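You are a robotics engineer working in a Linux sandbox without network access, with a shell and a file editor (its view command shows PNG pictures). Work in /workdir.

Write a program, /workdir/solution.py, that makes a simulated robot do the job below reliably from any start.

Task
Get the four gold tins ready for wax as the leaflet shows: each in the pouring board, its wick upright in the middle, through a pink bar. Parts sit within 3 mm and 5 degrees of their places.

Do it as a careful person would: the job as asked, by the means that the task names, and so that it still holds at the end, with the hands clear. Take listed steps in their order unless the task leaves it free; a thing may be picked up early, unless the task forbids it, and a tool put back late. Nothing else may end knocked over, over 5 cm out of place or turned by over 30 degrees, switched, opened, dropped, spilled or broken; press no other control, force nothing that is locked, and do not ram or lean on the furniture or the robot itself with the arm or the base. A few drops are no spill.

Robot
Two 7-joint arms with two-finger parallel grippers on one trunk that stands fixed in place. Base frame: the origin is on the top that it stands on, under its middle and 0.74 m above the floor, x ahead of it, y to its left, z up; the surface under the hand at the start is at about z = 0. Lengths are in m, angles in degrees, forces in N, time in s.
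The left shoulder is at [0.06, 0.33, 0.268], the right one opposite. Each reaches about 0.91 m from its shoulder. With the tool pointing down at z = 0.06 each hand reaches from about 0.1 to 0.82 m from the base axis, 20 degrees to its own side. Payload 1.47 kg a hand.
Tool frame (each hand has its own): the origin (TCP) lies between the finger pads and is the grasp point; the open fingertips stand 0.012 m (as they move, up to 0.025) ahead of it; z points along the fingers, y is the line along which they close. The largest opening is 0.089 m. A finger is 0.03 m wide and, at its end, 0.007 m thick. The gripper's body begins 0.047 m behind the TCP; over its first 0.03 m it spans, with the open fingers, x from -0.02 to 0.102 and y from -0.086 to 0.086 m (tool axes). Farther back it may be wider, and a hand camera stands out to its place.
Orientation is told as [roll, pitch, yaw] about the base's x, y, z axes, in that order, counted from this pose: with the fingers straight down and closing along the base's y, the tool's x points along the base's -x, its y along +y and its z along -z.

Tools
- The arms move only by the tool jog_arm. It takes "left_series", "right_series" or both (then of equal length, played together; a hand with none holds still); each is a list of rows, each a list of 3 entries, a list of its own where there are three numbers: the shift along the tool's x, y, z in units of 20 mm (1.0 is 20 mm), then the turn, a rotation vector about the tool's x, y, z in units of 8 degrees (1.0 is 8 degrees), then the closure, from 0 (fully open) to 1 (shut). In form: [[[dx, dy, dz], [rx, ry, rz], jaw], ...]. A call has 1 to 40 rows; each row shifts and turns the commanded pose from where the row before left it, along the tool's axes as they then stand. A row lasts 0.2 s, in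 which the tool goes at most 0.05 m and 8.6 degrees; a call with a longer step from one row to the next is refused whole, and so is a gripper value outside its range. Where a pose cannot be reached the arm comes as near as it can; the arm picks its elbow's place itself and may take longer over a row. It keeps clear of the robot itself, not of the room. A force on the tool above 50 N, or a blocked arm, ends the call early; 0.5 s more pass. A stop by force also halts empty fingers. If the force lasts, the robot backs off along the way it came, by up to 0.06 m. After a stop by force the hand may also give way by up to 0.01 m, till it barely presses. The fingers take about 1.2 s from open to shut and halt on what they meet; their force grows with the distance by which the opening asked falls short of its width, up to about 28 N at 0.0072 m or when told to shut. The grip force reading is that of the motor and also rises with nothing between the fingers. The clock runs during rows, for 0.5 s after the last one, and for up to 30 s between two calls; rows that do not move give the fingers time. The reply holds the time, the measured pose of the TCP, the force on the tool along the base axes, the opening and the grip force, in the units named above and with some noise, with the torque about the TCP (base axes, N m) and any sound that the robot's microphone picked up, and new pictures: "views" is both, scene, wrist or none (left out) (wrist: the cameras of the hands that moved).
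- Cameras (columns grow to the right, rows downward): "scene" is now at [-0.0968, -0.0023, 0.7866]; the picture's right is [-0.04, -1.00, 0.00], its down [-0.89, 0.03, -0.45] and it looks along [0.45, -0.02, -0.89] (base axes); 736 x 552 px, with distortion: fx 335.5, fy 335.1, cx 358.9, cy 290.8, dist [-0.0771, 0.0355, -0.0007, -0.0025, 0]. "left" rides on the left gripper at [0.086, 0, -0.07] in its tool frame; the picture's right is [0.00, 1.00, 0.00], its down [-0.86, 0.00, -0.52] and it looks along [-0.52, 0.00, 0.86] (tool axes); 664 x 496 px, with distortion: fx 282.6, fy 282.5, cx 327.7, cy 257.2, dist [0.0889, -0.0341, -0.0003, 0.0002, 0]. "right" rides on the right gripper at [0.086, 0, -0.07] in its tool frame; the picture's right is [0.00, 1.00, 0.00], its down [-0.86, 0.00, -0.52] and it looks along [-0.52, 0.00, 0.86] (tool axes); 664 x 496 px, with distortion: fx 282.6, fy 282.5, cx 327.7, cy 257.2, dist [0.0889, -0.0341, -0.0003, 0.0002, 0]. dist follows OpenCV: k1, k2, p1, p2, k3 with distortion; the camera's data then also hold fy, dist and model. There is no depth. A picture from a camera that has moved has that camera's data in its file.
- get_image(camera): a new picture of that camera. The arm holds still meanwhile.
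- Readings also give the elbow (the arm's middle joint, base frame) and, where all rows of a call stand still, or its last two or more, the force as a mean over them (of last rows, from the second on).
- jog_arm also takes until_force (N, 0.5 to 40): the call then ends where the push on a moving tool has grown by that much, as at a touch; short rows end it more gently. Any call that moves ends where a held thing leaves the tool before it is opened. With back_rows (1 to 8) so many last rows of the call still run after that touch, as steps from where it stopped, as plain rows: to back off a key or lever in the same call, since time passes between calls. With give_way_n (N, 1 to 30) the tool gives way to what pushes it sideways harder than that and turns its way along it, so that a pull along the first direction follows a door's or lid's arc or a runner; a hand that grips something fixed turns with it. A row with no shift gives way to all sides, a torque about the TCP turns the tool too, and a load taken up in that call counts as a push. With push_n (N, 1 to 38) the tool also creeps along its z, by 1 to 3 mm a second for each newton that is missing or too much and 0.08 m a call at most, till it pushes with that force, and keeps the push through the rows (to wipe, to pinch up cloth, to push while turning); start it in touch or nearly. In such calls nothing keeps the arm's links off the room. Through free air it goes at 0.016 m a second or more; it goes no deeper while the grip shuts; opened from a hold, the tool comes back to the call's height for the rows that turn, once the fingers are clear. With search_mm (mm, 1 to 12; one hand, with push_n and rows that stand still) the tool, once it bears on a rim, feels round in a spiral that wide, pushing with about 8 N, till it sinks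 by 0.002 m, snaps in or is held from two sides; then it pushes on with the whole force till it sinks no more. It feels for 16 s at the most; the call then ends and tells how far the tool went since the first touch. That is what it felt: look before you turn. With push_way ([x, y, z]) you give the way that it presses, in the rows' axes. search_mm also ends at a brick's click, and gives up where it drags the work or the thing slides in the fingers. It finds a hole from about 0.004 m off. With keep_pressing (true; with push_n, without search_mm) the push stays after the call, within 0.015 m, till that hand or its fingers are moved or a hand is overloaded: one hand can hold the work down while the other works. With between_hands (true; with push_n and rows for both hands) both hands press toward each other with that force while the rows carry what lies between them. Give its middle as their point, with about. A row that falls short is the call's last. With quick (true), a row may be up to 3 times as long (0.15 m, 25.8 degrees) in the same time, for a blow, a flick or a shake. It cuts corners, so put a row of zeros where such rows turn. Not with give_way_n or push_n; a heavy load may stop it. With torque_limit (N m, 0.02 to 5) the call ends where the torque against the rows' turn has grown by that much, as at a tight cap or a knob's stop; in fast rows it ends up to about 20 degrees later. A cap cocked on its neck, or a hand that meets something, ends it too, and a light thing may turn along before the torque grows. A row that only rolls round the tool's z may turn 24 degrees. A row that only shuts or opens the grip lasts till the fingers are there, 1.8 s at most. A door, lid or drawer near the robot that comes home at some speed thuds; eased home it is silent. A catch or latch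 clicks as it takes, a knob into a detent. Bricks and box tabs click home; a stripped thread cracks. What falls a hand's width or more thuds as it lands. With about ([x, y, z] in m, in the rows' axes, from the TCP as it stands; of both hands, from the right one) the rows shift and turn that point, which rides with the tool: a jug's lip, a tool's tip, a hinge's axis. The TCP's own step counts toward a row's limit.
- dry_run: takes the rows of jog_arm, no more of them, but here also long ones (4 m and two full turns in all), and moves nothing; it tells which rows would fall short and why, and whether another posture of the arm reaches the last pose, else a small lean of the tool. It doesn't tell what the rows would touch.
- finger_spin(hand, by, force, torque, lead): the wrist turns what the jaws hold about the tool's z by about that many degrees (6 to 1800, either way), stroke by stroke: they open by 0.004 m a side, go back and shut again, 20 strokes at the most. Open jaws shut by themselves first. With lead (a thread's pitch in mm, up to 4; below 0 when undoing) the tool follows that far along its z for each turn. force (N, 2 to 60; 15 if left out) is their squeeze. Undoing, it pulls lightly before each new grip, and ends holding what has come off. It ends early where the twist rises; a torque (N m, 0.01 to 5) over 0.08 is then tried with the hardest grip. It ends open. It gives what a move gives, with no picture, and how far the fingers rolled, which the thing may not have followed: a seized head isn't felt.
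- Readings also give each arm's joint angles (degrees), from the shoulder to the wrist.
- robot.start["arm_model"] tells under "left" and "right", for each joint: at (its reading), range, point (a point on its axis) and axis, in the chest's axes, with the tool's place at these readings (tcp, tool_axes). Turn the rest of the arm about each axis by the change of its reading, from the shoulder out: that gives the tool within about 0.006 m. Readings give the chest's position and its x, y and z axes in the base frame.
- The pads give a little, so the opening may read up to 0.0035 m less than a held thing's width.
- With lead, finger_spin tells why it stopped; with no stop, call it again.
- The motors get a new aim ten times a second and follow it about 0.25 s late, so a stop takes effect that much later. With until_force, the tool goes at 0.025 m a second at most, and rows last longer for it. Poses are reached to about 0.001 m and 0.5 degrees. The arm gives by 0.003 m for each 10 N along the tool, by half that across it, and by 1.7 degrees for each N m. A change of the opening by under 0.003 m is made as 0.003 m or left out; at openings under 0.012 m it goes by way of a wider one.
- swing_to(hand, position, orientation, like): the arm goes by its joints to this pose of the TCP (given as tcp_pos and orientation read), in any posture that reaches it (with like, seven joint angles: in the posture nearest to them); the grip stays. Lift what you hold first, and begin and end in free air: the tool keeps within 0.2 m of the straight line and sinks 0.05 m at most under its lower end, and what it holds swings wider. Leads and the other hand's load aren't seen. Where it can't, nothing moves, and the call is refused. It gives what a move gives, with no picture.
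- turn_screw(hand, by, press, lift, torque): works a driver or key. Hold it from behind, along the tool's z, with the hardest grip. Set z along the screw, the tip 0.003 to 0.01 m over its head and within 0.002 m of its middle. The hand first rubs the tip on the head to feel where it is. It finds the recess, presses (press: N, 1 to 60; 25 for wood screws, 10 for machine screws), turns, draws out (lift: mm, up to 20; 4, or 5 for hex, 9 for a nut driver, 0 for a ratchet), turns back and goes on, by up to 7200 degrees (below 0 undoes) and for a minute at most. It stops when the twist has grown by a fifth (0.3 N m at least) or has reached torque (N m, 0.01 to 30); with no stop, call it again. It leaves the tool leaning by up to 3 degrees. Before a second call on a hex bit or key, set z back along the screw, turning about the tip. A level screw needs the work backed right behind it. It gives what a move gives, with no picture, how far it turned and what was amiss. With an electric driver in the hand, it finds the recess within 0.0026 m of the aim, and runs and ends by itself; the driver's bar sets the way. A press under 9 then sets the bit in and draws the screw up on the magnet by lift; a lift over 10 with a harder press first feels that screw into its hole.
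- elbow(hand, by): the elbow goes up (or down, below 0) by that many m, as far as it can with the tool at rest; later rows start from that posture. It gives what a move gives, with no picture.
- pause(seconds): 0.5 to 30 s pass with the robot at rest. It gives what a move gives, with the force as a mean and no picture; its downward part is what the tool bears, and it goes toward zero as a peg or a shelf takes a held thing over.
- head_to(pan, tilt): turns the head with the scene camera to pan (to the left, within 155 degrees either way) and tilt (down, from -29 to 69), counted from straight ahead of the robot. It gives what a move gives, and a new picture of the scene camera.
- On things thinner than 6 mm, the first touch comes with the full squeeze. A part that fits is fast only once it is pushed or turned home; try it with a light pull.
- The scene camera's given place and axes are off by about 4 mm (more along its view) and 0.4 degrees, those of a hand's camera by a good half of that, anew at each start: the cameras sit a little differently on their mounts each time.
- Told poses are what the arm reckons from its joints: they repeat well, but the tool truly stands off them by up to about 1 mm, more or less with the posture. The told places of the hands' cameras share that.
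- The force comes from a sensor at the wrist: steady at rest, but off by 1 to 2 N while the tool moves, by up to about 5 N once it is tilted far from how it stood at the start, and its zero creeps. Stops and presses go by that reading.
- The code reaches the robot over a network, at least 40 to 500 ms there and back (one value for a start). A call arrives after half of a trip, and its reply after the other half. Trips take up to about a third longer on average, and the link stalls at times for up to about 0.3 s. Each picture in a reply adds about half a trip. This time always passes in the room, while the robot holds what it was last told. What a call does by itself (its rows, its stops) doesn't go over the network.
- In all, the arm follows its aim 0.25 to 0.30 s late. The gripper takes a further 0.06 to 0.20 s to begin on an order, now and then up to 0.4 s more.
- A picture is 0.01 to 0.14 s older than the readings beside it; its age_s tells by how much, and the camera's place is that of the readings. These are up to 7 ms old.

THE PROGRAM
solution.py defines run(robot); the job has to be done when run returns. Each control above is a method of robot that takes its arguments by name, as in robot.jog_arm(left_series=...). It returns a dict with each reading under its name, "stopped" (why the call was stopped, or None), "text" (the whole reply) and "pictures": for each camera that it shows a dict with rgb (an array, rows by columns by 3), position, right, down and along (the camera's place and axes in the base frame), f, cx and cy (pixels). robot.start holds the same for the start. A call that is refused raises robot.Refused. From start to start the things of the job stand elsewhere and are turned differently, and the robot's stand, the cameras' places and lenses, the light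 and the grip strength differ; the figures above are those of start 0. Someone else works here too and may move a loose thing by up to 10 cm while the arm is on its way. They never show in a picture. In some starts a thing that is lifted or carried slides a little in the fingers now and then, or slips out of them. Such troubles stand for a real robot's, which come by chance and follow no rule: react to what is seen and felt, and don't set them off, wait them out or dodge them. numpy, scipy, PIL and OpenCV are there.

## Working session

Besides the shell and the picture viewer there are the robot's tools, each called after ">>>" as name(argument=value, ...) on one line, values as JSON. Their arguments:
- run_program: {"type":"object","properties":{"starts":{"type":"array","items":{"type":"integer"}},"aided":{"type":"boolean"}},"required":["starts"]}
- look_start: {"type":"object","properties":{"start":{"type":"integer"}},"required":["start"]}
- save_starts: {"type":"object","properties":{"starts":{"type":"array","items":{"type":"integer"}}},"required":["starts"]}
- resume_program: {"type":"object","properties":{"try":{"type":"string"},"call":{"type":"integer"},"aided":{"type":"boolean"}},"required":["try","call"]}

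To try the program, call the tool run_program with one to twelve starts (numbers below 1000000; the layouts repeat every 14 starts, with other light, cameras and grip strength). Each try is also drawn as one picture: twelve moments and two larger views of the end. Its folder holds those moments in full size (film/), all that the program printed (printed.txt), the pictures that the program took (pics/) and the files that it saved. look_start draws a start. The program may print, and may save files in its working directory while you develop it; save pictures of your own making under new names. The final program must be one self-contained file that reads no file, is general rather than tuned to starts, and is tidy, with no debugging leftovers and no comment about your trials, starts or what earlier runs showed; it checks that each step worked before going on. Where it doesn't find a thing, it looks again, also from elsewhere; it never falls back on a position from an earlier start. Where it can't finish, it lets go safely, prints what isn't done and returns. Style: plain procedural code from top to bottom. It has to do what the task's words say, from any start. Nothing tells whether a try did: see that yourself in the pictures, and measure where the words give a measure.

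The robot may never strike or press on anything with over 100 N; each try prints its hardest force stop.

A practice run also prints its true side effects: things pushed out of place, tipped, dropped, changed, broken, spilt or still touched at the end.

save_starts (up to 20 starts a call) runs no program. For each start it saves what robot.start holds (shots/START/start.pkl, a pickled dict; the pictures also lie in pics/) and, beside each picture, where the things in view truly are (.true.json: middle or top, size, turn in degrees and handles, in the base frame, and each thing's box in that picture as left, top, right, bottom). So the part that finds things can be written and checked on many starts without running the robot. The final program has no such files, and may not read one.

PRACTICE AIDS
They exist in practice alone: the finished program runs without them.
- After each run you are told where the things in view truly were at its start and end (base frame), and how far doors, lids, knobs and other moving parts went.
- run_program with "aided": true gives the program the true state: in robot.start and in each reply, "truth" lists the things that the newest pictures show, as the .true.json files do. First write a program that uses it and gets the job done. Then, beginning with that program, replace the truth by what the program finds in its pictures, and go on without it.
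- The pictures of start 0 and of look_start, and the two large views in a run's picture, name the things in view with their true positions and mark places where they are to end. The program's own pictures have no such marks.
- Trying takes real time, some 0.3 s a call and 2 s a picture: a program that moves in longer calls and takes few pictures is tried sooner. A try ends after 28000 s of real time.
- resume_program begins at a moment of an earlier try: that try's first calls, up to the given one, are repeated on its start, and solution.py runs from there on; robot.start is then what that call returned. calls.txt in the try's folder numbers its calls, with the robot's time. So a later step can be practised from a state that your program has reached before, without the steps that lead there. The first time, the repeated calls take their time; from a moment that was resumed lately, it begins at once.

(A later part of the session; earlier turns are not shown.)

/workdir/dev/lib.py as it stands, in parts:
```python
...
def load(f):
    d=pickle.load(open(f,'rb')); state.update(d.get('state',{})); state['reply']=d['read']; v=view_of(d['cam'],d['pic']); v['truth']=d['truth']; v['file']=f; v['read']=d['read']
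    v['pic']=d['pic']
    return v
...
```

```bash
cd /workdir/dev; cat p2_vision.py p2b_find.py
```

```text
# ---------------------------------------------------------------- pictures

CAMERA_MOUNT = frame([0.086, 0, -0.07], Rotation.from_euler("YZ", [-31.2, 90], degrees=True).as_matrix())


def view_of(camera, picture):
    """A picture with its camera's pose, its colour maps and the pixels that the hand hides."""
    rgb = cv2.GaussianBlur(picture["rgb"].astype(np.float32), (0, 0), 0.7)
    logs = np.log(cv2.GaussianBlur(rgb, (0, 0), 0.6) + 6)
    behind = np.log(cv2.medianBlur(rgb.astype(np.uint8), 25).astype(np.float32) + 6)
    light, warm, tone = np.log(rgb.mean(2) + 6), logs[..., 0] - logs[..., 2], logs @ np.float32([-1, 2, -1])
    view = {"dist": picture["dist"], "focus": np.array([picture["f"], picture["fy"]]),
            "middle": np.array([picture["cx"], picture["cy"]]), "hidden": np.zeros(light.shape, np.float32),
            "rgb": rgb, "colour": logs / 0.3, "dark": -light / 0.2, "warm": warm / 0.2, "cool": -warm / 0.2,
            "pale": (light - 0.5 * warm) / 0.2, "thin": np.linalg.norm(logs - behind, axis=2) / 0.25,
            "gold": np.clip((tone - 0.2) / 0.22, 0, 1), "pink": np.clip((-tone - 0.25) / 0.4, 0, 1)}
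    view["streak"] = 1.5 * ridges(view, 15)
    if camera == "scene":
        axes = np.array([picture["right"], picture["down"], picture["along"]], float).T
        view["pose"] = frame(picture["position"], Rotation.from_matrix(axes).as_matrix())
        return view
    view["tool"], width = measured(camera), opening(camera)
    view["pose"] = view["tool"] @ state["mount"][camera]
    boxes = [lattice(*(np.linspace(low, high, 4) for low, high in box.T)) for box in hand_boxes(width, width)[:4]]
    return masked(view, [(view["tool"], mirrored(boxes, 1))], 3)


def ridges(view, width):
    """By how much each pixel is paler or cooler than its surroundings, in strips narrower than this."""
    disc = cv2.getStructuringElement(cv2.MORPH_ELLIPSE, (width, width))
    pale, cool = (cv2.morphologyEx(view[key], cv2.MORPH_TOPHAT, disc) for key in ("pale", "cool"))
    return np.maximum(pale, 0.7 * cool)


def look(camera):
    return view_of(camera, state["robot"].get_image(camera=camera)["pictures"][camera])


def project(view, points):
    local = (points - view["pose"][:3, 3]) @ view["pose"][:3, :3]
    flat = local[..., :2] / np.maximum(local[..., 2:], 0.01)
    x, y = np.clip(flat[..., 0], -1.6, 1.6), np.clip(flat[..., 1], -1.6, 1.6)
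    k1, k2, p1, p2, k3 = view["dist"]
    r2 = np.minimum(x * x + y * y, 2.4)
    bend = np.stack([2 * p1 * x * y + p2 * (r2 + 2 * x * x), p1 * (r2 + 2 * y * y) + 2 * p2 * x * y], -1)
    return (flat * (1 + r2 * (k1 + r2 * (k2 + r2 * k3)))[..., None] + bend) * view["focus"] + view["middle"]


def sight_lines(view, pixels):
    """The directions in which the camera sees these pixels."""
    lens = np.array([[view["focus"][0], 0, view["middle"][0]], [0, view["focus"][1], view["middle"][1]], [0, 0, 1]])
    flat = cv2.undistortPoints(pixels.reshape(-1, 1, 2).astype(float), lens, np.array(view["dist"], float))[:, 0]
    return (np.c_[flat, np.ones(len(flat))] @ view["pose"][:3, :3].T).reshape(*pixels.shape[:-1], 3)


def sample(image, pixels, outside=0.0):
    spots = np.clip(pixels, -9, 2000).astype(np.float32)
    return np.concatenate([cv2.remap(image, spots[first:first + 30000], None, cv2.INTER_LINEAR, borderValue=outside)
                           for first in range(0, len(spots), 30000)])


def masked(view, bodies, margin):
    """The view with the pixels hidden that these (pose, convex solids) cover, and a margin round them."""
    image = view["hidden"].copy()
    for pose, solids in bodies:
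        for solid in solids:
            points = place(pose, solid)
            if np.max((points - view["pose"][:3, 3]) @ view["pose"][:3, 2]) > 0.02:
                hull = cv2.convexHull(np.clip(project(view, points), -3000, 3000).round().astype(np.int32))
                cv2.fillConvexPoly(image, hull, 1.0)
                cv2.polylines(image, [hull], True, 1.0, 2 * margin)
    return {**view, "hidden": image}


def unmasked(view):
    return {**view, "hidden": 0 * view["hidden"]}


def behind_tins(view, points):
    """Which of these points the wall of a standing tin hides from the camera."""
    camera, hidden = view["pose"][:3, 3], np.zeros(points.shape[:-1], bool)
    for tin in [thing["pose"] for thing in state["things"] if thing["kind"] == "tin" and thing["pose"][2, 2] > 0.9]:
        top = place(tin, UP * HEIGHT["tin"])
        near = points[..., :2] - top[:2]
        run = (camera - points)[..., :2] * np.clip((top[2] - points[..., 2:]) / (camera[2] - points[..., 2:] + 1e-9), 0, 1)
        share = np.clip(-(near * run).sum(-1) / ((run * run).sum(-1) + 1e-12), 0, 1)
        least, *ends = (np.linalg.norm(near + run * s, axis=-1) for s in (share[..., None], 0, 1))
        hidden |= (least < TIN_RADIUS - 0.0005) & (np.maximum(*ends) > TIN_RADIUS - 0.0025) & (points[..., 2] < top[2] - 0.008)
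    return hidden


def outline(view, pose, solids):
    """Points (in the part's frame) on the outline of these convex solids, with their outward normals in the picture."""
    points, normals, hulls = [], [], []
    for solid in solids:
        pixels = project(view, place(pose, solid)).astype(np.float32)
        order = cv2.convexHull(pixels, returnPoints=False)[:, 0]
        closed = np.r_[order, order[0]]
        sides = np.diff(pixels[closed], axis=0)
        run = np.r_[0, np.cumsum(np.linalg.norm(sides, axis=1))]
        count = int(np.clip(run[-1] / 3, 8, 120))
        stops = (np.arange(count) + 0.5) * run[-1] / count
        points.append(np.stack([np.interp(stops, run, column) for column in solid[closed].T], 1))
        normals.append(unit(sides[np.clip(np.searchsorted(run, stops) - 1, 0, len(sides) - 1)][:, ::-1] * [1, -1]))
        hulls.append(pixels[order])
    owner = np.repeat(np.arange(len(solids)), [len(part) for part in points])
    points, normals = np.vstack(points), np.vstack(normals)
    beyond = project(view, place(pose, points)) + normals
    keep = np.ones(len(points), bool)
    for index, hull in enumerate(hulls):
        sides, arms = np.roll(hull, -1, 0) - hull, beyond[:, None] - hull
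        keep &= (owner == index) | (sides[:, 0] * arms[..., 1] < sides[:, 1] * arms[..., 0]).any(1)
    return points[keep], normals[keep]


def find_edges(view, pose, solids, feature, reach):
    """Look across the outline for where the feature falls off. Rows: point, normal, found pixel, strength, clear."""
    points, normals = outline(view, pose, solids)
    pixels = project(view, place(pose, points))
    steps = np.arange(-reach - 2, reach + 2.1, 0.5)
    across = pixels[:, None] + normals[:, None] * steps[:, None]
    profile, colours = sample(view[feature], across), sample(view["rgb"], across)
    clear = sample(view["hidden"], across, 1.0) == 0
    clear = clear[:, :-8] & clear[:, 8:] & clear[:, 4:-4]
    if feature != "gold":
        clear &= ~behind_tins(view, place(pose, points))[:, None]
    fall = profile[:, :-8] - profile[:, 8:]
    fall = np.clip(np.linalg.norm(fall, axis=2) if fall.ndim == 3 else fall, 0, 1) * clear
    slope = np.linalg.norm(colours[:, 5:-3] - colours[:, 3:-5], axis=2)
    score = fall * np.sqrt(slope)
    best = np.clip(np.argmax(score * np.exp(-0.7 * (steps[4:-4] / reach) ** 2), 1), 1, score.shape[1] - 2)
    rows = np.arange(len(points))
    before, peak, after = (score[rows, best + k] for k in (-1, 0, 1))
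    offset = steps[4:-4][best] + 0.5 * np.clip(0.5 * (after - before) / np.maximum(2 * peak - before - after, 1e-6), -1, 1)
    strength = np.clip(2 * fall[rows, best] - 0.4, 0, 1)
    return np.c_[points, normals, pixels + normals * offset[:, None], strength, clear[:, clear.shape[1] // 2]]


def edge_misses(view, pose, edges):
    return ((project(view, place(pose, edges[:, :3])) - edges[:, 5:7]) * edges[:, 3:5]).sum(1)


def adjust(arrange, count, shapes, reaches):
    """Fit `count` numbers, each about 1 at most, so that the shapes meet their edges in the pictures.

    arrange(numbers) gives a (view, pose) for each picture. Returns the numbers and, for each
    shape, how many outline points there are, how many are in clear view and how many lie on an edge."""
    numbers = np.zeros(count)
    for reach in reaches:
        found = [[find_edges(view, pose, solids, feature, reach) for feature, solids in shapes]
                 for view, pose in arrange(numbers)]
        edges = [np.vstack(parts) for parts in found]
        strength = np.concatenate([rows[:, 7] for rows in edges])

        def misses(trial):
            return np.concatenate([edge_misses(view, pose, rows) for (view, pose), rows in zip(arrange(trial), edges)])

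        miss = misses(numbers)
        slopes = np.stack([(misses(numbers + 0.01 * nudge) - miss) / 0.01 for nudge in np.eye(count)], 1)
        step = np.zeros(count)
        for width in (1.0, 0.5, 0.3, 0.2):
            weight = 0.3 * strength / (1 + ((miss + slopes @ step) / max(0.7, width * reach)) ** 2) ** 2
            weighted = slopes.T * weight
            step = -np.linalg.solve(weighted @ slopes + np.eye(count), weighted @ miss + numbers)
        numbers = numbers + step
    tally = np.zeros((len(shapes), 3))
    for (view, pose), parts in zip(arrange(numbers), found):
        for index, rows in enumerate(parts):
            met = rows[:, 7] * np.exp(-0.5 * (edge_misses(view, pose, rows) / 1.0) ** 2)
            tally[index] += len(rows), rows[:, 8].sum(), (met * rows[:, 8]).sum()
    return numbers, tally


# ---------------------------------------------------------------- finding things in pictures

CELL = 0.002
TABLE = lattice(np.arange(280) * CELL + 0.06, np.arange(-0.68, 0.68, CELL), [0.0]).reshape(280, -1, 3)
COLOUR = {"tin": "gold", "bar": "pink"}
COARSE, FINE = (12, 8, 5, 3, 2), (6, 4, 2, 2)


def calibrate(hand, view):
    """Find how the hand's camera sits on its mount, from the open fingers in its picture."""
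    tool = view["tool"]
    fingers = masked(unmasked(view), [(tool, FINGER_LINKS)], 6)

    def mount(numbers):
        return nudged(CAMERA_MOUNT, CAMERA_MOUNT[:3, 3], numbers * [0.003, 0.003, 0.003, 0.25, 0.25, 0.25])

    numbers, tally = adjust(lambda numbers: [({**fingers, "pose": tool @ mount(numbers)}, tool)],
                            6, [("dark", FINGERS)], (20, 14) + COARSE)
    state["mount"][hand] = mount(numbers)
    view["pose"] = tool @ state["mount"][hand]
    return tally[0, 2] > 0.7 * tally[0, 1]


def fit(views, shapes, pose, pivot, play, reaches, axes=np.eye(3)):
    """Shift and turn a thing, by about `play` (m, degrees) along and about these axes, onto its edges in the pictures."""

    def moved(numbers):
        change = numbers * play
        return nudged(pose, pivot, np.r_[axes @ change[:3], axes @ change[3:]])

    numbers, tally = adjust(lambda numbers: [(view, moved(numbers)) for view in views], 6, shapes, reaches)
    total, clear, met = tally.sum(0)
    return {"pose": moved(numbers), "seen": clear / total, "match": met / max(clear, 1), "strain": np.abs(numbers).max(),
            "matches": tally[:, 2] / np.maximum(tally[:, 1], 1)}


def shapes_of(kind, pose, views):
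    """The outlines that show a part, each with the colour map that falls off across it."""
    if kind == "bar":
        return [("pink", SOLIDS["bar"])]
    if kind == "wick":
        return [("thin" if pose[2, 2] > 0.3 else "streak", [STEM]), ("colour", [TAB])]
    mouth = place(pose, UP * HEIGHT["tin"])
    facing = min(unit(view["pose"][:3, 3] - mouth) @ pose[:3, 2] for view in views) > 0.25
    return [("dark", [MOUTH])] * int(facing) + [("gold", SOLIDS["tin"])] * int(not facing or pose[2, 2] < 0.7)


def fit_part(views, kind, pose, reaches=COARSE, play=None):
    if play is None:
        standing = kind == "wick" and pose[2, 2] > 0.99
        play = [0.008, 0.008, 0.0015, 1.5, 1.5, 1] if standing else [0.008, 0.008, 0.004, 6, 6, 15]
    found = fit(views, shapes_of(kind, pose, views), pose, middle_of(kind, pose), play, reaches)
    needed = 0.45 if kind == "wick" or (kind == "tin" and pose[2, 2] < 0.7) else 0.62
    return {**found, "kind": kind, "good": found["seen"] > 0.4 and found["match"] > needed and found["strain"] < 4}


def bodies_of(things, kinds=KINDS, but=None):
    return [(thing["pose"], SOLIDS[thing["kind"]]) for thing in things if thing["kind"] in kinds and thing is not but]


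def from_above(views, key, points):
    """A map of the table: the least of the pictures' values at these points, and in how many pictures they show."""
    values, count = np.full(points.shape[:2], np.inf, np.float32), np.zeros(points.shape[:2], int)
    for view in views:
        pixels = project(view, points)
        clear = sample(view["hidden"], pixels, 1.0) == 0
        if key == "pink":
            clear &= ~behind_tins(view, points)
        values, count = np.where(clear, np.minimum(values, sample(view[key], pixels)), values), count + clear
    count *= (room_gap(points) > 0) & (body_gap(points) > -0.005)
    return np.where(count > 0, values, 0), count


def oblong_scores(plan, half_length, half_width, border, yaws):
    """For each yaw and each cell of a map: its mean inside an oblong there, less its mean on a border round it."""
    size = int(np.hypot(half_length + border, half_width + border) / CELL)
    cells = lattice(np.arange(-size, size + 1), np.arange(-size, size + 1), [0]).reshape(2 * size + 1, -1, 3) * CELL
    scores = []
    for yaw in yaws:
        out = (np.abs(cells @ spin(yaw))[..., :2] - [half_length, half_width]).max(-1)
        inside, around = out <= 0, (out > 0.002) & (out <= border)
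        scores.append(cv2.filter2D(plan, -1, inside / inside.sum() - around / around.sum(), borderType=cv2.BORDER_CONSTANT))
    return np.array(scores)


def find_slab(view, name, side=0):
    """The pose of the board, warmer in colour than the table, or of a cooler mat on that side (1 left, -1 right), or None."""
    length, width, height = SLABS[name]
    feature, yaws = ("warm", range(-42, 48, 6)) if name == "board" else ("cool", range(-90, 90, 9))
    plan, count = from_above([view], feature, TABLE + UP * height)
    clear = (count > 0) & (TABLE[..., 1] * side >= 0)
    best = 0.8, None
    for level in np.linspace(*np.percentile(plan[clear], [35, 97]), 7)[1:-1] if clear.any() else []:
        scores = oblong_scores(np.clip(3 * (plan - level), -1, 1) * clear, length, width, 0.016, yaws)
        turned, row, column = np.unravel_index(scores.argmax(), scores.shape)
        if scores.max() > best[0]:
            best = scores.max(), frame(TABLE[row, column], spin(yaws[turned]))
    if best[1] is None:
        return None
    found = fit([view], [(feature, SOLIDS[name])], best[1], best[1][:3, 3], [0.01, 0.01, 0, 0, 0, 5], COARSE)
    return found["pose"] if found["match"] > 0.3 else None


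def find_leaflet(view):
    """The pose of the leaflet's foot, which the hands have to keep off, or None."""
    along, up = np.linspace(-1, 1, 24) * LEAFLET_HALF, np.linspace(0.01, 0.25, 12)
    edge = np.vstack([lattice([0], along, [0.002]), *([LEAFLET_SLOPE, 0, 1] * up[:, None] + [0, y, 0] for y in along[[0, -1]])])
    inward = np.vstack([np.tile([0.45, 0, 0.89], (24, 1)), np.tile([0, 1, 0], (12, 1)), np.tile([0, -1, 0], (12, 1))]) * 0.005
    feet = lattice(np.arange(0.36, 0.62, 0.004), np.arange(-0.30, 0.20, 0.005), [0])
    scores = []
    for yaw in range(-12, 13, 2):
        inner, outer = (sample(view["pale"], project(view, feet[:, None] + (edge + s * inward) @ spin(yaw).T)) for s in (1, -1))
        score = np.clip(inner - outer, -0.5, 1).mean(1)
        scores.append((score.max(), yaw, *feet[score.argmax()]))
    score, yaw, *foot = max(scores)
    return frame(foot, spin(yaw)) if score > 0.3 else None


def overlaps(part, things):
    """Whether one of these things already is about where this part is."""
    room = {"tin": 0.04, "wick": 0.015, "bar": 0.011}[part["kind"]]
    middle = middle_of(part["kind"], part["pose"])
    return any(np.linalg.norm(middle_of(thing["kind"], thing["pose"]) - middle) < room
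               for thing in things if thing["kind"] == part["kind"])


def best_fit(views, kind, poses, known, least=0.0):
    """As a list of one or none, the best of the good fits from these poses that isn't one of the known things."""
    fits = [fit_part(views, kind, pose) for pose in poses]
    fits = [part for part in fits if part["good"] and part["match"] > least and not overlaps(part, known)]
    return sorted(fits, key=lambda part: 0.01 * part["strain"] - part["match"])[:1]


def level_guesses(kind, spot, yaw):
    """Groups of poses, the likelier first, in which a tin or a bar may rest at this spot."""
    if kind == "bar":
        return [[resting("bar", spin(yaw) @ turn([np.radians(roll), 0, 0]), spot) for roll in (0, 90, 180, -90)]]
    levels = [spot[2]] + [SEATED_Z["tin"]] * int(spot[2] > SEATED_Z["tin"])
    turns = [turn([np.pi, 0, 0])] + [spin(yaw) @ turn([np.pi / 2, 0, 0]) for yaw in range(0, 360, 30)]
    return [[frame(np.r_[spot[:2], z]) for z in levels], [resting("tin", axes, spot) for axes in turns]]


def find_level(views, kind, known):
    """Tins or bars, other than the known things, that rest on the table, a mat or the board."""
    base = TABLE + UP * ground(TABLE)[..., None]
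    level, size, yaws = (0.030, (0.020, 0.020, 0.014), [0]) if kind == "tin" else (0.010, (0.034, 0.006, 0.012), range(0, 180, 10))
    found, untried = [], np.ones(TABLE.shape[:2], bool)
    for _ in range(8):
        rest = [masked(view, bodies_of(known + found, [kind]), 2) for view in views]
        plan, count = from_above(rest, COLOUR[kind], base + UP * level)
        scores = (oblong_scores(plan, *size, yaws) + cv2.blur(plan, (5, 5))) * untried * (count > 1)
        if scores.max() < 1.0:
            break
        turned, row, column = np.unravel_index(scores.argmax(), scores.shape)
        untried &= np.linalg.norm(base - base[row, column], axis=2) > 0.025
        found += next(filter(None, (best_fit(rest, kind, poses, known + found, 0.72)
                                    for poses in level_guesses(kind, base[row, column], yaws[turned]))), [])
    return found


def find_slanted(views, kind, known):
    """A tin or a bar, other than the known things, at any slant and height: the largest lump of its colour."""
    views = [masked(view, bodies_of(known, [kind]) + [(state["leaflet"], [SHEET])], 2) for view in views]
    cells = np.concatenate([TABLE[::2, ::2] + UP * z for z in np.arange(0.004, 0.1, 0.004)])
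    cells = cells[sum(sample(view[COLOUR[kind]] - view["hidden"], project(view, cells)) > 0.5 for view in views) > 1]
    if len(cells) < 30:
        return []
    colour, count = from_above(views, COLOUR[kind], cells[:, None])
    lump = cells[((colour > 0.5) & (count > 1))[:, 0]]
    if len(lump) < 30:
        return []
    lump = lump[max(cKDTree(lump).query_ball_point(lump[::len(lump) // 30], 0.045), key=len)]
    middle = lump.mean(0)
    if kind == "tin":
        axes = np.vstack([ring(np.sin(tilt), np.cos(tilt), 8) for tilt in np.radians([20, 50, 90, 130, 160])])
        poses = [frame(middle, turn(lean_to(axis))) for axis in axes]
    else:
        length = np.linalg.svd(lump - middle, full_matrices=False)[2][0]
        poses = [frame(middle + shift * length, turn(lean_to(length)) @ spin(roll) @ turn([0, np.pi / 2, 0]))
                 for roll in range(0, 360, 45) for shift in (-0.01, 0, 0.01)]
    return best_fit(views, kind, [pose @ frame(-UP * HEIGHT[kind] / 2) for pose in poses], known)


def stem_scores(views, feet, axes):
    """How well a pale streak shows along each of these stems, and ends with it, in all the pictures."""
    lengths = np.r_[np.linspace(0.012, 0.064, 12), 0.068, 0.071, [HEIGHT["wick"]] * 3, 0, 0]
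    beyond = np.r_[[0] * 14, 1, 1.8, 2.6, -4, -5][:, None]
    points, scores, weights = feet[:, None] + axes[:, None] * lengths[:, None], [], []
    for view in views:
        pixels = project(view, points)
        run = pixels[:, 13:14] - pixels[:, :1]
        half = STEM_RADIUS * view["focus"][0] / np.linalg.norm(points - view["pose"][:3, 3], axis=2, keepdims=True) + 2
        pixels, across = pixels + unit(run) * half * beyond, unit(run[..., ::-1] * [1, -1]) * half
        pale, cool, dark = (np.array([sample(view[key], pixels + side * across) for side in (0, 1, -1)]) for key in ("pale", "cool", "dark"))
        streak = np.max([pale[0] - pale[1:].max(0), 0.7 * (cool[0] - cool[1:].max(0)), dark[1:].min(0) - dark[0],
                         (dark[0] - dark[1:].max(0)) * (axes[:, 2:] > 0.99)], 0)
        clear = (sample(view["hidden"], pixels, 1.0) == 0) & ~behind_tins(view, points)
        streak = np.sqrt(np.clip(streak, 0, 1)) * clear * (1 - sample(view["gold"], pixels))
        shown = clear[:, :14].mean(1)
        score = streak[:, :14].mean(1) / np.maximum(shown, 0.1) - 0.4 * streak[:, 14:17].mean(1) - 0.2 * streak[:, 17:].mean(1)
        scores.append(np.log(np.maximum(score, 0.02)))
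        weights.append(np.minimum(shown * np.linalg.norm(run[:, 0], axis=1) / 30, 1) ** 2)
    doubt = np.maximum(1.7 - np.sum(weights, 0), 0)
    return np.exp((np.sum(np.multiply(scores, weights), 0) + doubt * np.log(0.25)) / (np.sum(weights, 0) + doubt))


def streaks(view):
    """The lines of sight to both ends of the pale streaks in a picture."""
    marks = (ridges(view, 9) > 0.4) & (view["hidden"] == 0) & (view["gold"] < 0.5)
    lines = cv2.HoughLinesP(marks.astype(np.uint8), 1, np.pi / 180, 14, minLineLength=16, maxLineGap=3)
    ends = sight_lines(view, np.zeros((1, 2, 2)) if lines is None else lines.reshape(-1, 2, 2))
    spots = view["pose"][:3, 3] + ends[:, 0] * (view["pose"][2, 3] - 0.03) / np.maximum(-ends[:, 0, 2:], 0.01)
    return ends[(room_gap(spots) > -0.03) & (np.linalg.norm(spots - view["pose"][:3, 3], axis=1) < 0.45)]


def rods(views, segments):
    """The middles and axes of the rods in the room where a segment of one picture meets a segment of another."""
    found = []
    for (first, rays), (second, others) in permutations(zip(views, segments), 2):
        normals = np.cross(others[:, 0], others[:, 1])
        ranges = normals @ (second["pose"] - first["pose"])[:3, 3] / (rays @ normals.T + 1e-12)
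        found.append((first["pose"][:3, 3] + ranges[..., None] * rays[:, :, None]).swapaxes(1, 2).reshape(-1, 2, 3))
    ends = np.vstack(found)
    ends = ends[(np.abs(ends[..., 2] - 0.045) < 0.055).all(1) & (np.linalg.norm(ends[:, 0] - ends[:, 1], axis=1) < 0.09)]
    return ends.mean(1), unit(ends[:, 0] - ends[:, 1])


def tab_gap(feet, axes):
    """How far the tabs of such wicks would be off the table, the mat, the board or the floor of a tin."""
    lowest = feet - TAB_RADIUS * (UP - axes * axes[:, 2:])
    floor = ground(lowest)
    for tin in things_of("tin"):
        inside = np.linalg.norm((feet - tin["pose"][:3, 3])[:, :2], axis=1) < TIN_RADIUS
        floor[inside] = tin["pose"][2, 3] + SEATED_Z["wick"] - SEATED_Z["tin"]
    return np.abs(lowest[:, 2] - floor)


def wick_guesses(views):
    """Feet and axes of wicks that might stand, lean or lie where the pictures show thin things."""
    base = TABLE + UP * ground(TABLE)[..., None]
    thin = np.max([from_above(views, "thin", base + UP * level)[0] for level in (0.0, 0.02, 0.05)], 0)
    spots = base[(thin > 0.3) & (np.linalg.norm(base - views[0]["pose"][:3, 3], axis=2) < 0.45)]
    middles, axes = rods(views, [streaks(view) for view in views])
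    middles, axes = np.vstack([middles, middles]), np.vstack([axes, -axes])
    feet = (middles[:, None] - axes[:, None] * np.linspace(0.005, 0.065, 21)[:, None]).reshape(-1, 3)
    axes = np.repeat(axes, 21, 0)
    rests = (tab_gap(feet, axes) < 0.005) & (axes[:, 2] > -0.45)
    return np.vstack([UP, spots, feet[rests]]), np.vstack([UP, spots * 0 + UP, axes[rests]])


def find_wicks(views, kind, known):
    """Wicks in these pictures other than the known things, the likeliest first."""
    views = [masked(view, bodies_of(known, ["wick", "bar"]) + [(state["leaflet"], [SHEET])], 3) for view in views]
    feet, axes = wick_guesses(views)
    scores, found = stem_scores(views, feet, axes), []
    for _ in range(20):
        best = scores.argmax()
        if scores[best] < 0.25:
            break
        part = fit_part(views, kind, frame(feet[best], turn(lean_to(axes[best]))), (4, 3, 2, 2))
        foot, axis = part["pose"][None, :3, 3], part["pose"][None, :3, 2]
        part["worth"] = (stem_scores(views, foot, axis) * part["matches"].mean() / np.hypot(1, tab_gap(foot, axis) / 0.008)
                         * (1.75 if axis[0, 2] > 0.996 else 1))[0]
        scores[(np.linalg.norm(feet - feet[best], axis=1) < 0.008) & (axes @ axes[best] > 0.96)] = 0
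        found += [part] * int(part["good"] and part["worth"] > 0.5)
    kept = []
    for part in sorted(found, key=lambda part: -part["worth"]):
        kept += [part] * int(not overlaps(part, known + kept))
    return kept
```

```bash
cd /workdir/dev; cat wrap.py faults.py lib.py /tmp/v.py /tmp/plan.py; ls ../runs
```

```text
# ======================= DEV WRAPPER
import pickle as _pk, time as _tm, copy as _cp, traceback as _tb
_N={'gold tin':'tin','waxed wick':'wick','wick bar':'bar','pouring board':'board'}
_D={'n':0,'truth':None,'log':open('log.txt','w'),'elbow':9}
def _say(*a,out=False):
    s='%4.0f '%state['reply']['clock']+' '.join(str(x) for x in a); _D['log'].write(s+'\n'); _D['log'].flush()
    if out: _D['out']=_D.get('out',0)+1
    if out and (_D['out']<22 or 'END' in s): print(s.replace('; the commanded pose is now the measured one','')[:170])
def _mm(v): return np.round(np.asarray(v)*1000,1).tolist()
def _err(kind,pose):
    c=[t for t in (_D['truth'] or []) if _N.get(t['name'])==kind]
    m=middle_of(kind,pose) if kind!='board' else place(pose,[0,0,0.011])
    s='at %s tilt %.1f'%(_mm(m),tilt_of(pose[:3,2]))
    if not c: return s
    t=min(c,key=lambda t:np.linalg.norm(m-t['centre']))
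    return s+' err %s truetilt %s'%(_mm(m-t['centre']),t['tilt'])+(' dyaw %.1f'%wrapped(heading(pose[:3,0])-t['yaw'],90) if kind in('bar','board') else '')
def look(camera):
    assert _D['n']<220,'too long'
    r=state['robot'].get_image(camera=camera); _D['n']+=1; _D['truth']=r.get('truth')
    tag=_tb.extract_stack()[-2].name; tag=_tb.extract_stack()[-3].name if tag=='watch' else tag
    st={k:v for k,v in state.items() if k not in('robot','reply')}
    _pk.dump(dict(pic=r['pictures'][camera],cam=camera,truth=r.get('truth'),state=st,read={k:v for k,v in state['reply'].items() if k not in ('pictures','truth')}),open('%03d_%s_%s.pkl'%(_D['n'],camera,tag),'wb'))
    _say('  pic',_D['n'],camera,tag)
    return view_of(camera,r['pictures'][camera])
def _wrap(name,after):
    f=globals()[name]
    def g(*a,**k):
        t=_tm.process_time(); r=f(*a,**k); _D['dt']=_tm.process_time()-t; after(r,*a,**k); return r
    globals()[name]=g
def _follow(r,hand,poses,**k):
    z=state['reply'][hand+'_elbow'][2]; _D['elbow']=min(_D['elbow'],z)
    if r: _say('  stop',hand,r[:110],_mm((measured(hand)-poses[-1])[:3,3]),state['reply'][hand+'_wrist_force'],out='changed' not in r and 'until' not in r)
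    snd=state['reply'].get('sound') or [l for l in state['reply']['text'].split('\n') if 'thud' in l]
    if snd: _say('  sound',snd)
_wrap('follow',_follow)
_wrap('reachable',lambda r,*a:r or _say('  unreachable'))
_wrap('calibrate',lambda r,h,v:_say('calibrate',h,r,out=not r))
_wrap('track_board',lambda r,v:_say('  board',r,_err('board',state['slabs']['board']),out=not r))
_wrap('refit',lambda r,vs,p,**k:_say('  refit',p['kind'],r['good'],np.round(r['matches'],2),'seen %.2f strain %.1f'%(r['seen'],r['strain']),_err(p['kind'],r['pose'])))
def _found(r,*a):
    for p in r: _say('  found',p['kind'],np.round(p['matches'],2),'score %.2f seen %.2f'%(p.get('worth',0),p['seen']),_err(p['kind'],p['pose']))
_wrap('find_level',_found); _wrap('find_slanted',_found); _wrap('find_wicks',_found)
_wrap('look_over',lambda r,s,*a:_say('look_over',_mm(s),len(state['things']),list(state['slabs'])))
_se=search
def search(near):
    n,p=len(state['things']),_D['n']; _se(near); t=state['things'][-1]
    _say('SEARCH',n,'->',len(state['things']),'pics',p+1,_D['n'],t['kind'],t['station'],_err(t['kind'],t['pose']),out=True)
_wrap('park',lambda r,h:_say('park',h,state['reply'][h+'_joint angles']))
_wrap('threaded',lambda r,v,s:_say('  threaded',s,r))
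def _plan(g,hand,part,station,*a):
    _say('plan',hand,part['kind'],_mm(part['pose'][:3,3]),'->',station,g and 'cost %.1f put %.1f w %.3f/%.3f tilt %.0f/%.0f twist %.0f/%.0f'%(g['cost'],g['put cost'],g['width'],g['wide'],tilt_of(-g['tool'][:3,2]),tilt_of(-put_pose(g)[:3,2]),tool_angles(hand,g['tool'])[2],tool_angles(hand,put_pose(g))[2]),'cpu %.1f'%_D['dt'])
_mp=move_part
def move_part(part,g):
    odd=g['station'] is None or g['cost']>16
    _say('MOVE',g['hand'],g['kind'],_mm(middle_of(g['kind'],part['pose'])),'tilt %.0f ->'%tilt_of(part['pose'][:3,2]),g['station'],'cost %.0f w %.0f lean %.0f/%.0f'%(g['cost'],g['width']*1000,tilt_of(-g['tool'][:3,2]),tilt_of(-put_pose(g)[:3,2])),out=odd); _mp(part,g)
_wrap('workable',_plan)
_wrap('take',lambda r,p,g:_say('take',p['kind'],r is not None,opening(g['hand']),'pic',_D['n'],out=r is None))
_ch=check_hold
def check_hold(view,grip):
    h=grip['held']; r=_ch(view,grip); k=grip['kind']
    _say('  hold moved',_mm(middle_of(k,grip['held'])-middle_of(k,h)),np.round(np.degrees(turn_of(grip['held'][:3,:3]@h[:3,:3].T)),1),_err(k,view['tool']@grip['held'])); return r
_wrap('bring',lambda r,g:_say('bring',g['kind'],r,_mm((measured(g['hand'])-put_pose(g))[:3,3]),opening(g['hand']),out=not r and not _D.pop('injected',0)))
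def _inpl(r,kind,pose,station):
    off=np.linalg.inv(seat(kind,station))@pose
    _say('  in_place',kind,station,r,_mm(off[:3,3]),'tilt %.1f twist %.1f'%(tilt_of(off[:3,2]),wrapped(heading(off[:3,0]),180)))
_wrap('inspect',lambda r,p,s:_say('inspect',p['kind'],s,p['station'] is not None,'known' if any(t is p for t in state['things']) else 'lost',_err(p['kind'],p['pose']),'pic',_D['n'],out=p['station'] is None))
_wrap('in_place',_inpl)
_run=run
def run(robot):
    try: _run(robot)
    except Exception: print(_tb.format_exc()[-1500:])
    _say('END pics',_D['n'],'min elbow',_D['elbow'],'cpu %.0f'%_tm.process_time(),out=True)


# ======================= DEV: injected slips
_tr=travel
def travel(hand,goal,grip=None):
    if 'rng' not in _D: _D['rng']=np.random.default_rng(int(abs(state['slabs']['board'][0,3])*1e7)); _D['faults']={k:0 for k in KINDS}
    if grip is None or grip.get('tested'): return _tr(hand,goal,grip)
    grip['tested']=True; k=grip['kind']; rng=_D['rng']
    if _D['faults'][k]>=FAULTS[k][1] or rng.random()>FAULTS[k][0]: return _tr(hand,goal,grip)
    _D['faults'][k]+=1; _D['injected']=1
    poses=way(hand,state['aim'][hand],goal,grip); n=max(1,int(round(len(poses)*rng.uniform(*FAULTS[k][2]))))
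    follow(hand,poses[:n]); jaw=state['jaw'][hand]
    _say('INJECT',k,_mm((measured(hand)@grip['held'])[:3,3]),out=True)
    state['jaw'][hand]=max(0,1-(grip['width']+0.012)/OPEN)
    follow(hand,poses[n:n+3] or [state['aim'][hand]]); follow(hand,[state['aim'][hand]]*2)
    state['jaw'][hand]=jaw; follow(hand,[state['aim'][hand]])
    return 'left the tool'
import pickle,glob,sys,time,json
for _f in ('p1_motion','p0_parts','p2_vision','p2b_find','p3_plan','p4_task'): exec(compile(open('/workdir/dev/%s.py'%_f).read(),_f,'exec'))
np.set_printoptions(precision=2,suppress=True,linewidth=200)
NAMES={'gold tin':'tin','waxed wick':'wick','wick bar':'bar','pouring board':'board'}
state['mount']={c:CAMERA_MOUNT for c in HANDS}
def load(f):
    d=pickle.load(open(f,'rb')); state.update(d.get('state',{})); state['reply']=d['read']; v=view_of(d['cam'],d['pic']); v['truth']=d['truth']; v['file']=f; v['read']=d['read']
    v['pic']=d['pic']
    return v
def pic(run,n): return load(glob.glob('/workdir/runs/%s/%03d_*.pkl'%(run,n))[0])
def truths(v,kind): return [t for t in v['truth'] if NAMES.get(t['name'])==kind]
def tpose(t):
    R=spin(t['yaw'])
    if t['tilt']>60: R=R@turn([np.radians(t['tilt']),0,0])
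    return frame(np.array(t['centre'])-R@[0,0,t['size'][2]/2],R)
def overlay(v,items,zoom=3,box=None,reach=2,gamma=0.7):
    """items: (pose,shapes)"""
    E=[]
    for pose,shapes in items:
        for feature,solids in shapes:
            e=find_edges(v,pose,solids,feature,reach); E.append((project(v,place(pose,e[:,:3])),e))
    if box is None: allp=np.vstack([p for p,_ in E]); box=np.r_[allp.min(0)-12,allp.max(0)+12]
    x0,y0,x1,y1=np.clip(np.array(box).astype(int),0,[v['rgb'].shape[1],v['rgb'].shape[0]]*2)
    if x1<=x0 or y1<=y0: return np.zeros((20,20,3),np.uint8)
    im=(255*(v['rgb'][y0:y1,x0:x1]/255)**gamma).astype(np.uint8)
    im=cv2.resize(im,None,fx=zoom,fy=zoom,interpolation=cv2.INTER_CUBIC)
    z=lambda p:tuple(((p-[x0,y0]+0.5)*zoom-0.5).round().astype(int).tolist())
    for p,e in E:
        for a,r in zip(p,e):
            cv2.circle(im,z(a),1,(0,255,255) if r[8] else (0,0,255),-1)
            if r[7]>0.3: cv2.circle(im,z(r[5:7]),1,(255,0,0),-1)
    return im
def sheet(ims,f='/tmp/a.png',W=1900,cell=None):
    if cell: ims=[cv2.resize(i,None,fx=cell/max(i.shape[:2]),fy=cell/max(i.shape[:2]),interpolation=cv2.INTER_AREA) for i in ims]
    rows=[[]];x=0
    for i in ims:
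        if x+i.shape[1]>W and rows[-1]: rows.append([]);x=0
        rows[-1].append(i);x+=i.shape[1]+4
    H=sum(max(i.shape[0] for i in r)+4 for r in rows); out=np.zeros((H,max(sum(i.shape[1]+4 for i in r) for r in rows),3),np.uint8); y=0
    for r in rows:
        x=0
        for i in r: out[y:y+i.shape[0],x:x+i.shape[1]]=i[::-1,::-1]; x+=i.shape[1]+4
        y+=max(i.shape[0] for i in r)+4
    cv2.imwrite(f,out[:,:,::-1])
def crop(v,kind,pose,size=230,pad=12,draw=True):
    p=project(v,place(pose,np.vstack(SOLIDS[kind]))); c=(p.min(0)+p.max(0))/2; h=max(np.ptp(p,axis=0).max()/2+pad,20)
    return overlay(v,[(pose,shapes_of(kind,pose,[v]))]*draw,zoom=size/(2*h),box=np.r_[c-h,c+h],gamma=.8)
exec(open('/workdir/dev/lib.py').read())
run=sys.argv[1]; ims=[]
for n in map(int,sys.argv[2:]):
    v=pic(run,n); im=v['pic']['rgb'].copy(); ims.append(im)
sheet(ims,W=2000)
exec(open('/workdir/dev/lib.py').read())
# offline planner check on the true layouts
for s in map(int,sys.argv[1:]):
    T={}
    for f in glob.glob('/workdir/shots/%d/**/*.true.json'%s,recursive=True):
        j=json.load(open(f))
        for t in (j['things'] if isinstance(j,dict) else j): T[t['name'],tuple(t['centre'])]=t
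    T=list(T.values()); g=lambda n:[t for t in T if t['name']==n]
    lt=g('wick leaflet')[0]; state['leaflet']=frame([*lt['centre'][:2],0],spin(lt['yaw']+90))@frame([-.0965,0,0])
    b=g('pouring board')[0]; state['slabs']={'board':frame([*b['centre'][:2],0],spin(wrapped(b['yaw'],90)))}
    for t in g('wick board'): state['slabs']['wick mat']=frame([*t['centre'][:2],0],spin(t['yaw']+90))
    for t in g('tin board'): state['slabs']['tin mat']=frame([*t['centre'][:2],0],spin(t['yaw']+90))
    state['things']=[dict(kind=NAMES[t['name']],pose=tpose(t),station=None) for t in T if NAMES.get(t['name']) in KINDS]
    state['tried']=[]; state['aim']=dict(PARK); state['hand']='left'
    use=lambda h:None; reachable=lambda *a:True
    out=[];t0=time.time()
    for kind in KINDS:
        for i in range(8):
            if not [t for t in things_of(kind) if t['station'] is None]: break
            m=next_move(kind)
            if m is None: out.append(kind+' NONE'); break
            p,gr=m; out.append('%s%s%s:%.0f/%.0f(%.0f,%.0f%s)'%(gr['hand'][0].upper(),kind[0],gr['station'],gr['cost'],gr['put cost'],tilt_of(-gr['tool'][:3,2]),tilt_of(-put_pose(gr)[:3,2]),'b' if abs(gr['width']-.017)<1e-4 else ''))
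            p['pose']=gr['goal']; p['station']=gr['station']
        for st in empty_stations(kind): state['things'].append(dict(kind=kind,pose=seat(kind,st),station=st))
    print(s,' '.join(out),'%.0fs'%(time.time()-t0))
002_start12
003_start0
004_start0
005_start0
006_start1
006_start10
006_start11
006_start12
006_start13
006_start2
006_start7
006_start8
007_start0
007_start12
008_start15
008_start16
008_start17
008_start18
008_start19
009_start20
009_start21
009_start26
010_start20
010_start21
010_start26
```

>>> resume_program(try="010_start26", call=287, aided=true)

```text
start 26: the program ran to its end; ended at 465 s after 3 calls; force stops 0; side effects: none; picture: runs/011_start26/film.png
truly, at the start (base frame, m): pouring board middle [0.339, -0.09, 0.011], turned -88.0 degrees; gold tin middle [0.282, 0.396, 0.027], turned -86.0 degrees; waxed wick middle [0.246, -0.253, 0.043], turned -90.0 degrees; wick bar middle [0.166, -0.307, 0.008], turned 141.0 degrees; gold tin middle [0.374, 0.402, 0.027], turned -86.0 degrees; waxed wick middle [0.302, -0.253, 0.043], turned -90.0 degrees; wick bar middle [0.302, -0.35, 0.014], turned -90.0 degrees; gold tin middle [0.288, 0.308, 0.027], turned -86.0 degrees; waxed wick middle [0.358, -0.253, 0.043], turned -90.0 degrees; wick bar middle [0.35, -0.328, 0.014], turned -84.0 degrees; gold tin middle [0.402, 0.263, 0.026], turned -77.0 degrees; waxed wick middle [0.414, -0.253, 0.043], turned -90.0 degrees; wick bar middle [0.472, -0.414, 0.009], turned -147.0 degrees; wick leaflet middle [0.603, -0.025, 0.133], turned -91.0 degrees; wick board middle [0.33, -0.315, 0.003], turned -90.0 degrees; kraft card bundle middle [0.65, -0.41, 0.017], turned -88.0 degrees
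truly, at the end (base frame, m): pouring board middle [0.339, -0.09, 0.011], turned -88.0 degrees; gold tin middle [0.386, -0.039, 0.033], turned -159.0 degrees; waxed wick middle [0.29, -0.043, 0.053], turned -59.0 degrees; wick bar middle [0.166, -0.307, 0.008], turned 141.0 degrees; gold tin middle [0.29, -0.043, 0.033], turned -162.0 degrees; waxed wick middle [0.293, -0.139, 0.053], turned -74.0 degrees; wick bar middle [0.386, -0.04, 0.056], turned -88.0 degrees; gold tin middle [0.292, -0.139, 0.033], turned -142.0 degrees; waxed wick middle [0.389, -0.136, 0.053], turned -1.0 degrees; wick bar middle [0.323, -0.525, 0.009], turned 149.0 degrees; gold tin middle [0.389, -0.136, 0.033], turned -117.0 degrees; waxed wick middle [0.386, -0.04, 0.053], turned -63.0 degrees; wick bar middle [0.472, -0.414, 0.009], turned -147.0 degrees; wick leaflet middle [0.603, -0.025, 0.133], turned -91.0 degrees; wick board middle [0.33, -0.315, 0.003], turned -90.0 degrees; tin board middle [0.331, 0.355, 0.003], turned -86.0 degrees
[60.8, -0.4, -18.4, 133.0, -0.3, 47.7, 40.7] [0.098, -0.2971, 0.5609]
w 0.017 lean -30 cost 19.7 reach 0.151 0.162 [-18. 160.] min reach 0.162
    (15, "right hand would fall short: row 12, 14, 15 (row 12: the arm would meet the robot's body; short by 0.004 m and 0.0 degrees; no clear posture reaches the last pose from here)")
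w 0.072 lean -30 cost 23.3 reach 0.153 0.163 [ 34. 197.] min reach 0.163
    (14, "right hand would fall short: row 13, 14 (row 13: the arm would meet the robot's body; short by 0.025 m and 0.0 degrees; no clear posture reaches the last pose from here; it does with the tool turned by [16.0, 20.0, -15.0] degrees about the base axes)")
w 0.072 lean -30 cost 24.7 reach 0.158 0.168 [ 35. 196.] min reach 0.168
    (14, "right hand would fall short: row 13, 14 (row 13: the arm would meet the robot's body; short by 0.022 m and 0.0 degrees; another posture of the arm reaches the last pose)")
w 0.017 lean -30 cost 14.8 reach 0.151 [-18. 160.]
w 0.072 lean -30 cost 17.8 reach 0.153 [ 34. 197.]
w 0.072 lean -30 cost 19.1 reach 0.158 [ 35. 196.]
w 0.072 lean -30 cost 21.4 reach 0.153 [ 34. 197.]
```

```bash
cd /workdir/runs/010_start26; grep -n "" log.txt | tail -75 | cut -c1-200; python - <<'E'
import pickle
d=pickle.load(open('/workdir/shots/12/start.pkl','rb'))
for j in d['arm_model']['right']['joints'] if 'joints' in d['arm_model']['right'] else d['arm_model']['right'].items(): print(j)
E
```

```text
718: 796   unreachable
719: 796   unreachable
720: 796   unreachable
721: 796   unreachable
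722: 796 plan left bar [166.1, -307.6, 0.4] -> None None cpu 1.1
723: 807   pic 101 left review
724: 807   board True at [338.8, -89.8, 10.7] tilt 0.1 err [-0.2, 0.2, -0.3] truetilt 0 dyaw -0.3
725: 807   refit bar True [0.95] seen 1.00 strain 0.2 at [386.3, -40.4, 55.9] tilt 0.3 err [0.3, -0.4, -0.1] truetilt 0 dyaw -0.2
726: 807   threaded 0 True
727: 807   in_place bar 0 True [-0.0, -1.1, -0.1] tilt 0.3 twist 0.0
728: 807   refit bar True [0.91] seen 1.00 strain 0.2 at [288.2, -42.9, 54.9] tilt 0.5 err [-0.8, 0.1, -1.1] truetilt 0 dyaw 0.2
729: 807   threaded 1 True
730: 807   in_place bar 1 True [0.5, 1.6, -1.0] tilt 0.5 twist 0.4
731: 807   refit bar True [0.93] seen 1.00 strain 0.1 at [387.9, -135.9, 55.7] tilt 0.3 err [-0.1, 0.1, -0.3] truetilt 0 dyaw 0.0
732: 807   threaded 2 True
733: 807   in_place bar 2 True [0.4, 1.2, -0.4] tilt 0.3 twist -0.7
734: 807   refit wick True [0.81 0.92] seen 1.00 strain 0.4 at [293.3, -139.3, 53.2] tilt 1.0 err [0.3, -0.3, 0.2] truetilt 0
735: 807   in_place wick 3 True [-0.5, -0.2, 1.0] tilt 1.0 twist 89.8
736: 814 park left [-115.2, 95.6, 139.3, 109.0, -76.5, 138.2, -32.9]
737: 820   pic 102 right <genexpr>
738: 823   pic 103 right <genexpr>
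739: 826   pic 104 right <genexpr>
740: 826   found bar [0.88] score 0.00 seen 1.00 at [166.0, -307.3, 8.1] tilt 2.0 err [-0.0, -0.3, 0.1] truetilt 0 dyaw 0.4
741: 826   in_place bar 3 False [-164.6, 131.7, -48.0] tilt 1.9 twist 49.6
742: 826 look_over [166.1, -307.6, 0.0] 12 ['board', 'wick mat', 'tin mat']
743: 826 SEARCH 11 -> 12 pics 102 104 bar None at [166.0, -307.3, 8.1] tilt 2.0 err [-0.0, -0.3, 0.1] truetilt 0 dyaw 0.4
744: 826   unreachable
745: 826   unreachable
746: 826   unreachable
747: 826 plan right bar [165.9, -307.5, 0.4] -> 3 None cpu 0.3
748: 826   unreachable
749: 826   unreachable
750: 826   unreachable
751: 826   unreachable
752: 826   unreachable
753: 826   unreachable
754: 826 plan right bar [165.9, -307.5, 0.4] -> None None cpu 0.7
755: 834 park right [-48.1, -12.6, -13.6, 118.0, -2.9, 74.5, 59.9]
756: 834   unreachable
757: 834   unreachable
758: 834   unreachable
759: 834   unreachable
760: 834   unreachable
761: 834   unreachable
762: 834 plan left bar [165.9, -307.5, 0.4] -> 3 None cpu 0.7
763: 834   unreachable
764: 834   unreachable
765: 834   unreachable
766: 834   unreachable
767: 834   unreachable
768: 834   unreachable
769: 834 plan left bar [165.9, -307.5, 0.4] -> None None cpu 1.1
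770: 845   pic 105 left review
771: 845   board True at [338.7, -89.6, 10.4] tilt 0.1 err [-0.3, 0.4, -0.6] truetilt 0 dyaw -0.2
772: 845   refit bar True [0.95] seen 1.00 strain 0.2 at [386.3, -40.2, 55.5] tilt 0.4 err [0.3, -0.2, -0.5] truetilt 0 dyaw -0.2
773: 845   threaded 0 True
774: 845   in_place bar 0 True [-0.1, -1.1, -0.1] tilt 0.4 twist 0.0
775: 845   refit bar True [0.92] seen 1.00 strain 0.3 at [287.9, -42.3, 54.2] tilt 0.6 err [-1.1, 0.7, -1.8] truetilt 0 dyaw 0.4
776: 845   threaded 1 True
777: 845   in_place bar 1 True [0.9, 1.8, -1.4] tilt 0.6 twist 0.6
778: 845   refit bar True [0.94] seen 1.00 strain 0.1 at [387.9, -135.7, 55.4] tilt 0.2 err [-0.1, 0.3, -0.6] truetilt 0 dyaw 0.0
779: 845   threaded 2 True
780: 845   in_place bar 2 True [0.4, 1.2, -0.3] tilt 0.1 twist -0.7
781: 845   refit wick True [0.78 0.9 ] seen 1.00 strain 0.3 at [293.2, -139.0, 53.0] tilt 0.8 err [0.2, -0.0, -0.0] truetilt 0
782: 845   in_place wick 3 True [-0.4, -0.3, 1.0] tilt 0.8 twist 90.0
783: 851 park left [-115.7, 95.2, 138.9, 108.8, -76.2, 137.7, -33.2]
784: 857   pic 106 right <genexpr>
785: 860   pic 107 right <genexpr>
786: 863   pic 108 right <genexpr>
787: 863   found bar [0.89] score 0.00 seen 1.00 at [165.8, -307.3, 7.3] tilt 1.7 err [-0.2, -0.3, -0.7] truetilt 0 dyaw 0.3
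788: 863   in_place bar 3 False [-164.6, 131.8, -48.5] tilt 1.6 twist 49.6
789: 863 look_over [165.9, -307.5, 0.0] 12 ['board', 'wick mat', 'tin mat']
790: 863 SEARCH 11 -> 12 pics 106 108 bar None at [165.8, -307.3, 7.3] tilt 1.7 err [-0.2, -0.3, -0.7] truetilt 0 dyaw 0.3
791: 868 park right [-50.3, -12.6, -11.8, 118.0, -2.6, 74.5, 59.4]
792: 868 END pics 108 min elbow 0.2267 cpu 88
('at', [-52.73, -42.31, 24.05, 128.4, 15.89, 91.32, 145.85])
('range', [[-175.0, 175.0], [-116.0, 118.0], [-175.0, 175.0], [-3.0, 181.0], [-175.0, 175.0], [-95.0, 178.0], [-175.0, 175.0]])
('point', [[0.06, -0.33, 0.0], [0.06, -0.33, 0.0], [-0.0594, -0.173, 0.2167], [-0.0209, -0.1883, 0.249], [0.2731, -0.3618, 0.3311], [0.2731, -0.3618, 0.3311], [0.336, -0.4044, 0.2341]])
('axis', [[0.0, 0.0, 1.0], [0.7958, 0.6055, 0.0], [-0.4076, 0.5357, 0.7395], [0.5442, 0.7928, -0.2743], [0.8278, -0.5605, 0.0223], [0.5607, 0.828, -0.0005], [-0.0008, -0.0001, -1.0]])
('slides', [False, False, False, False, False, False, False])
('tcp', [0.3359, -0.4044, 0.0843])
('tool_axes', [[-1.0, -0.0007, 0.0008], [-0.0007, 1.0, -0.0001], [-0.0008, -0.0001, -1.0]])
```

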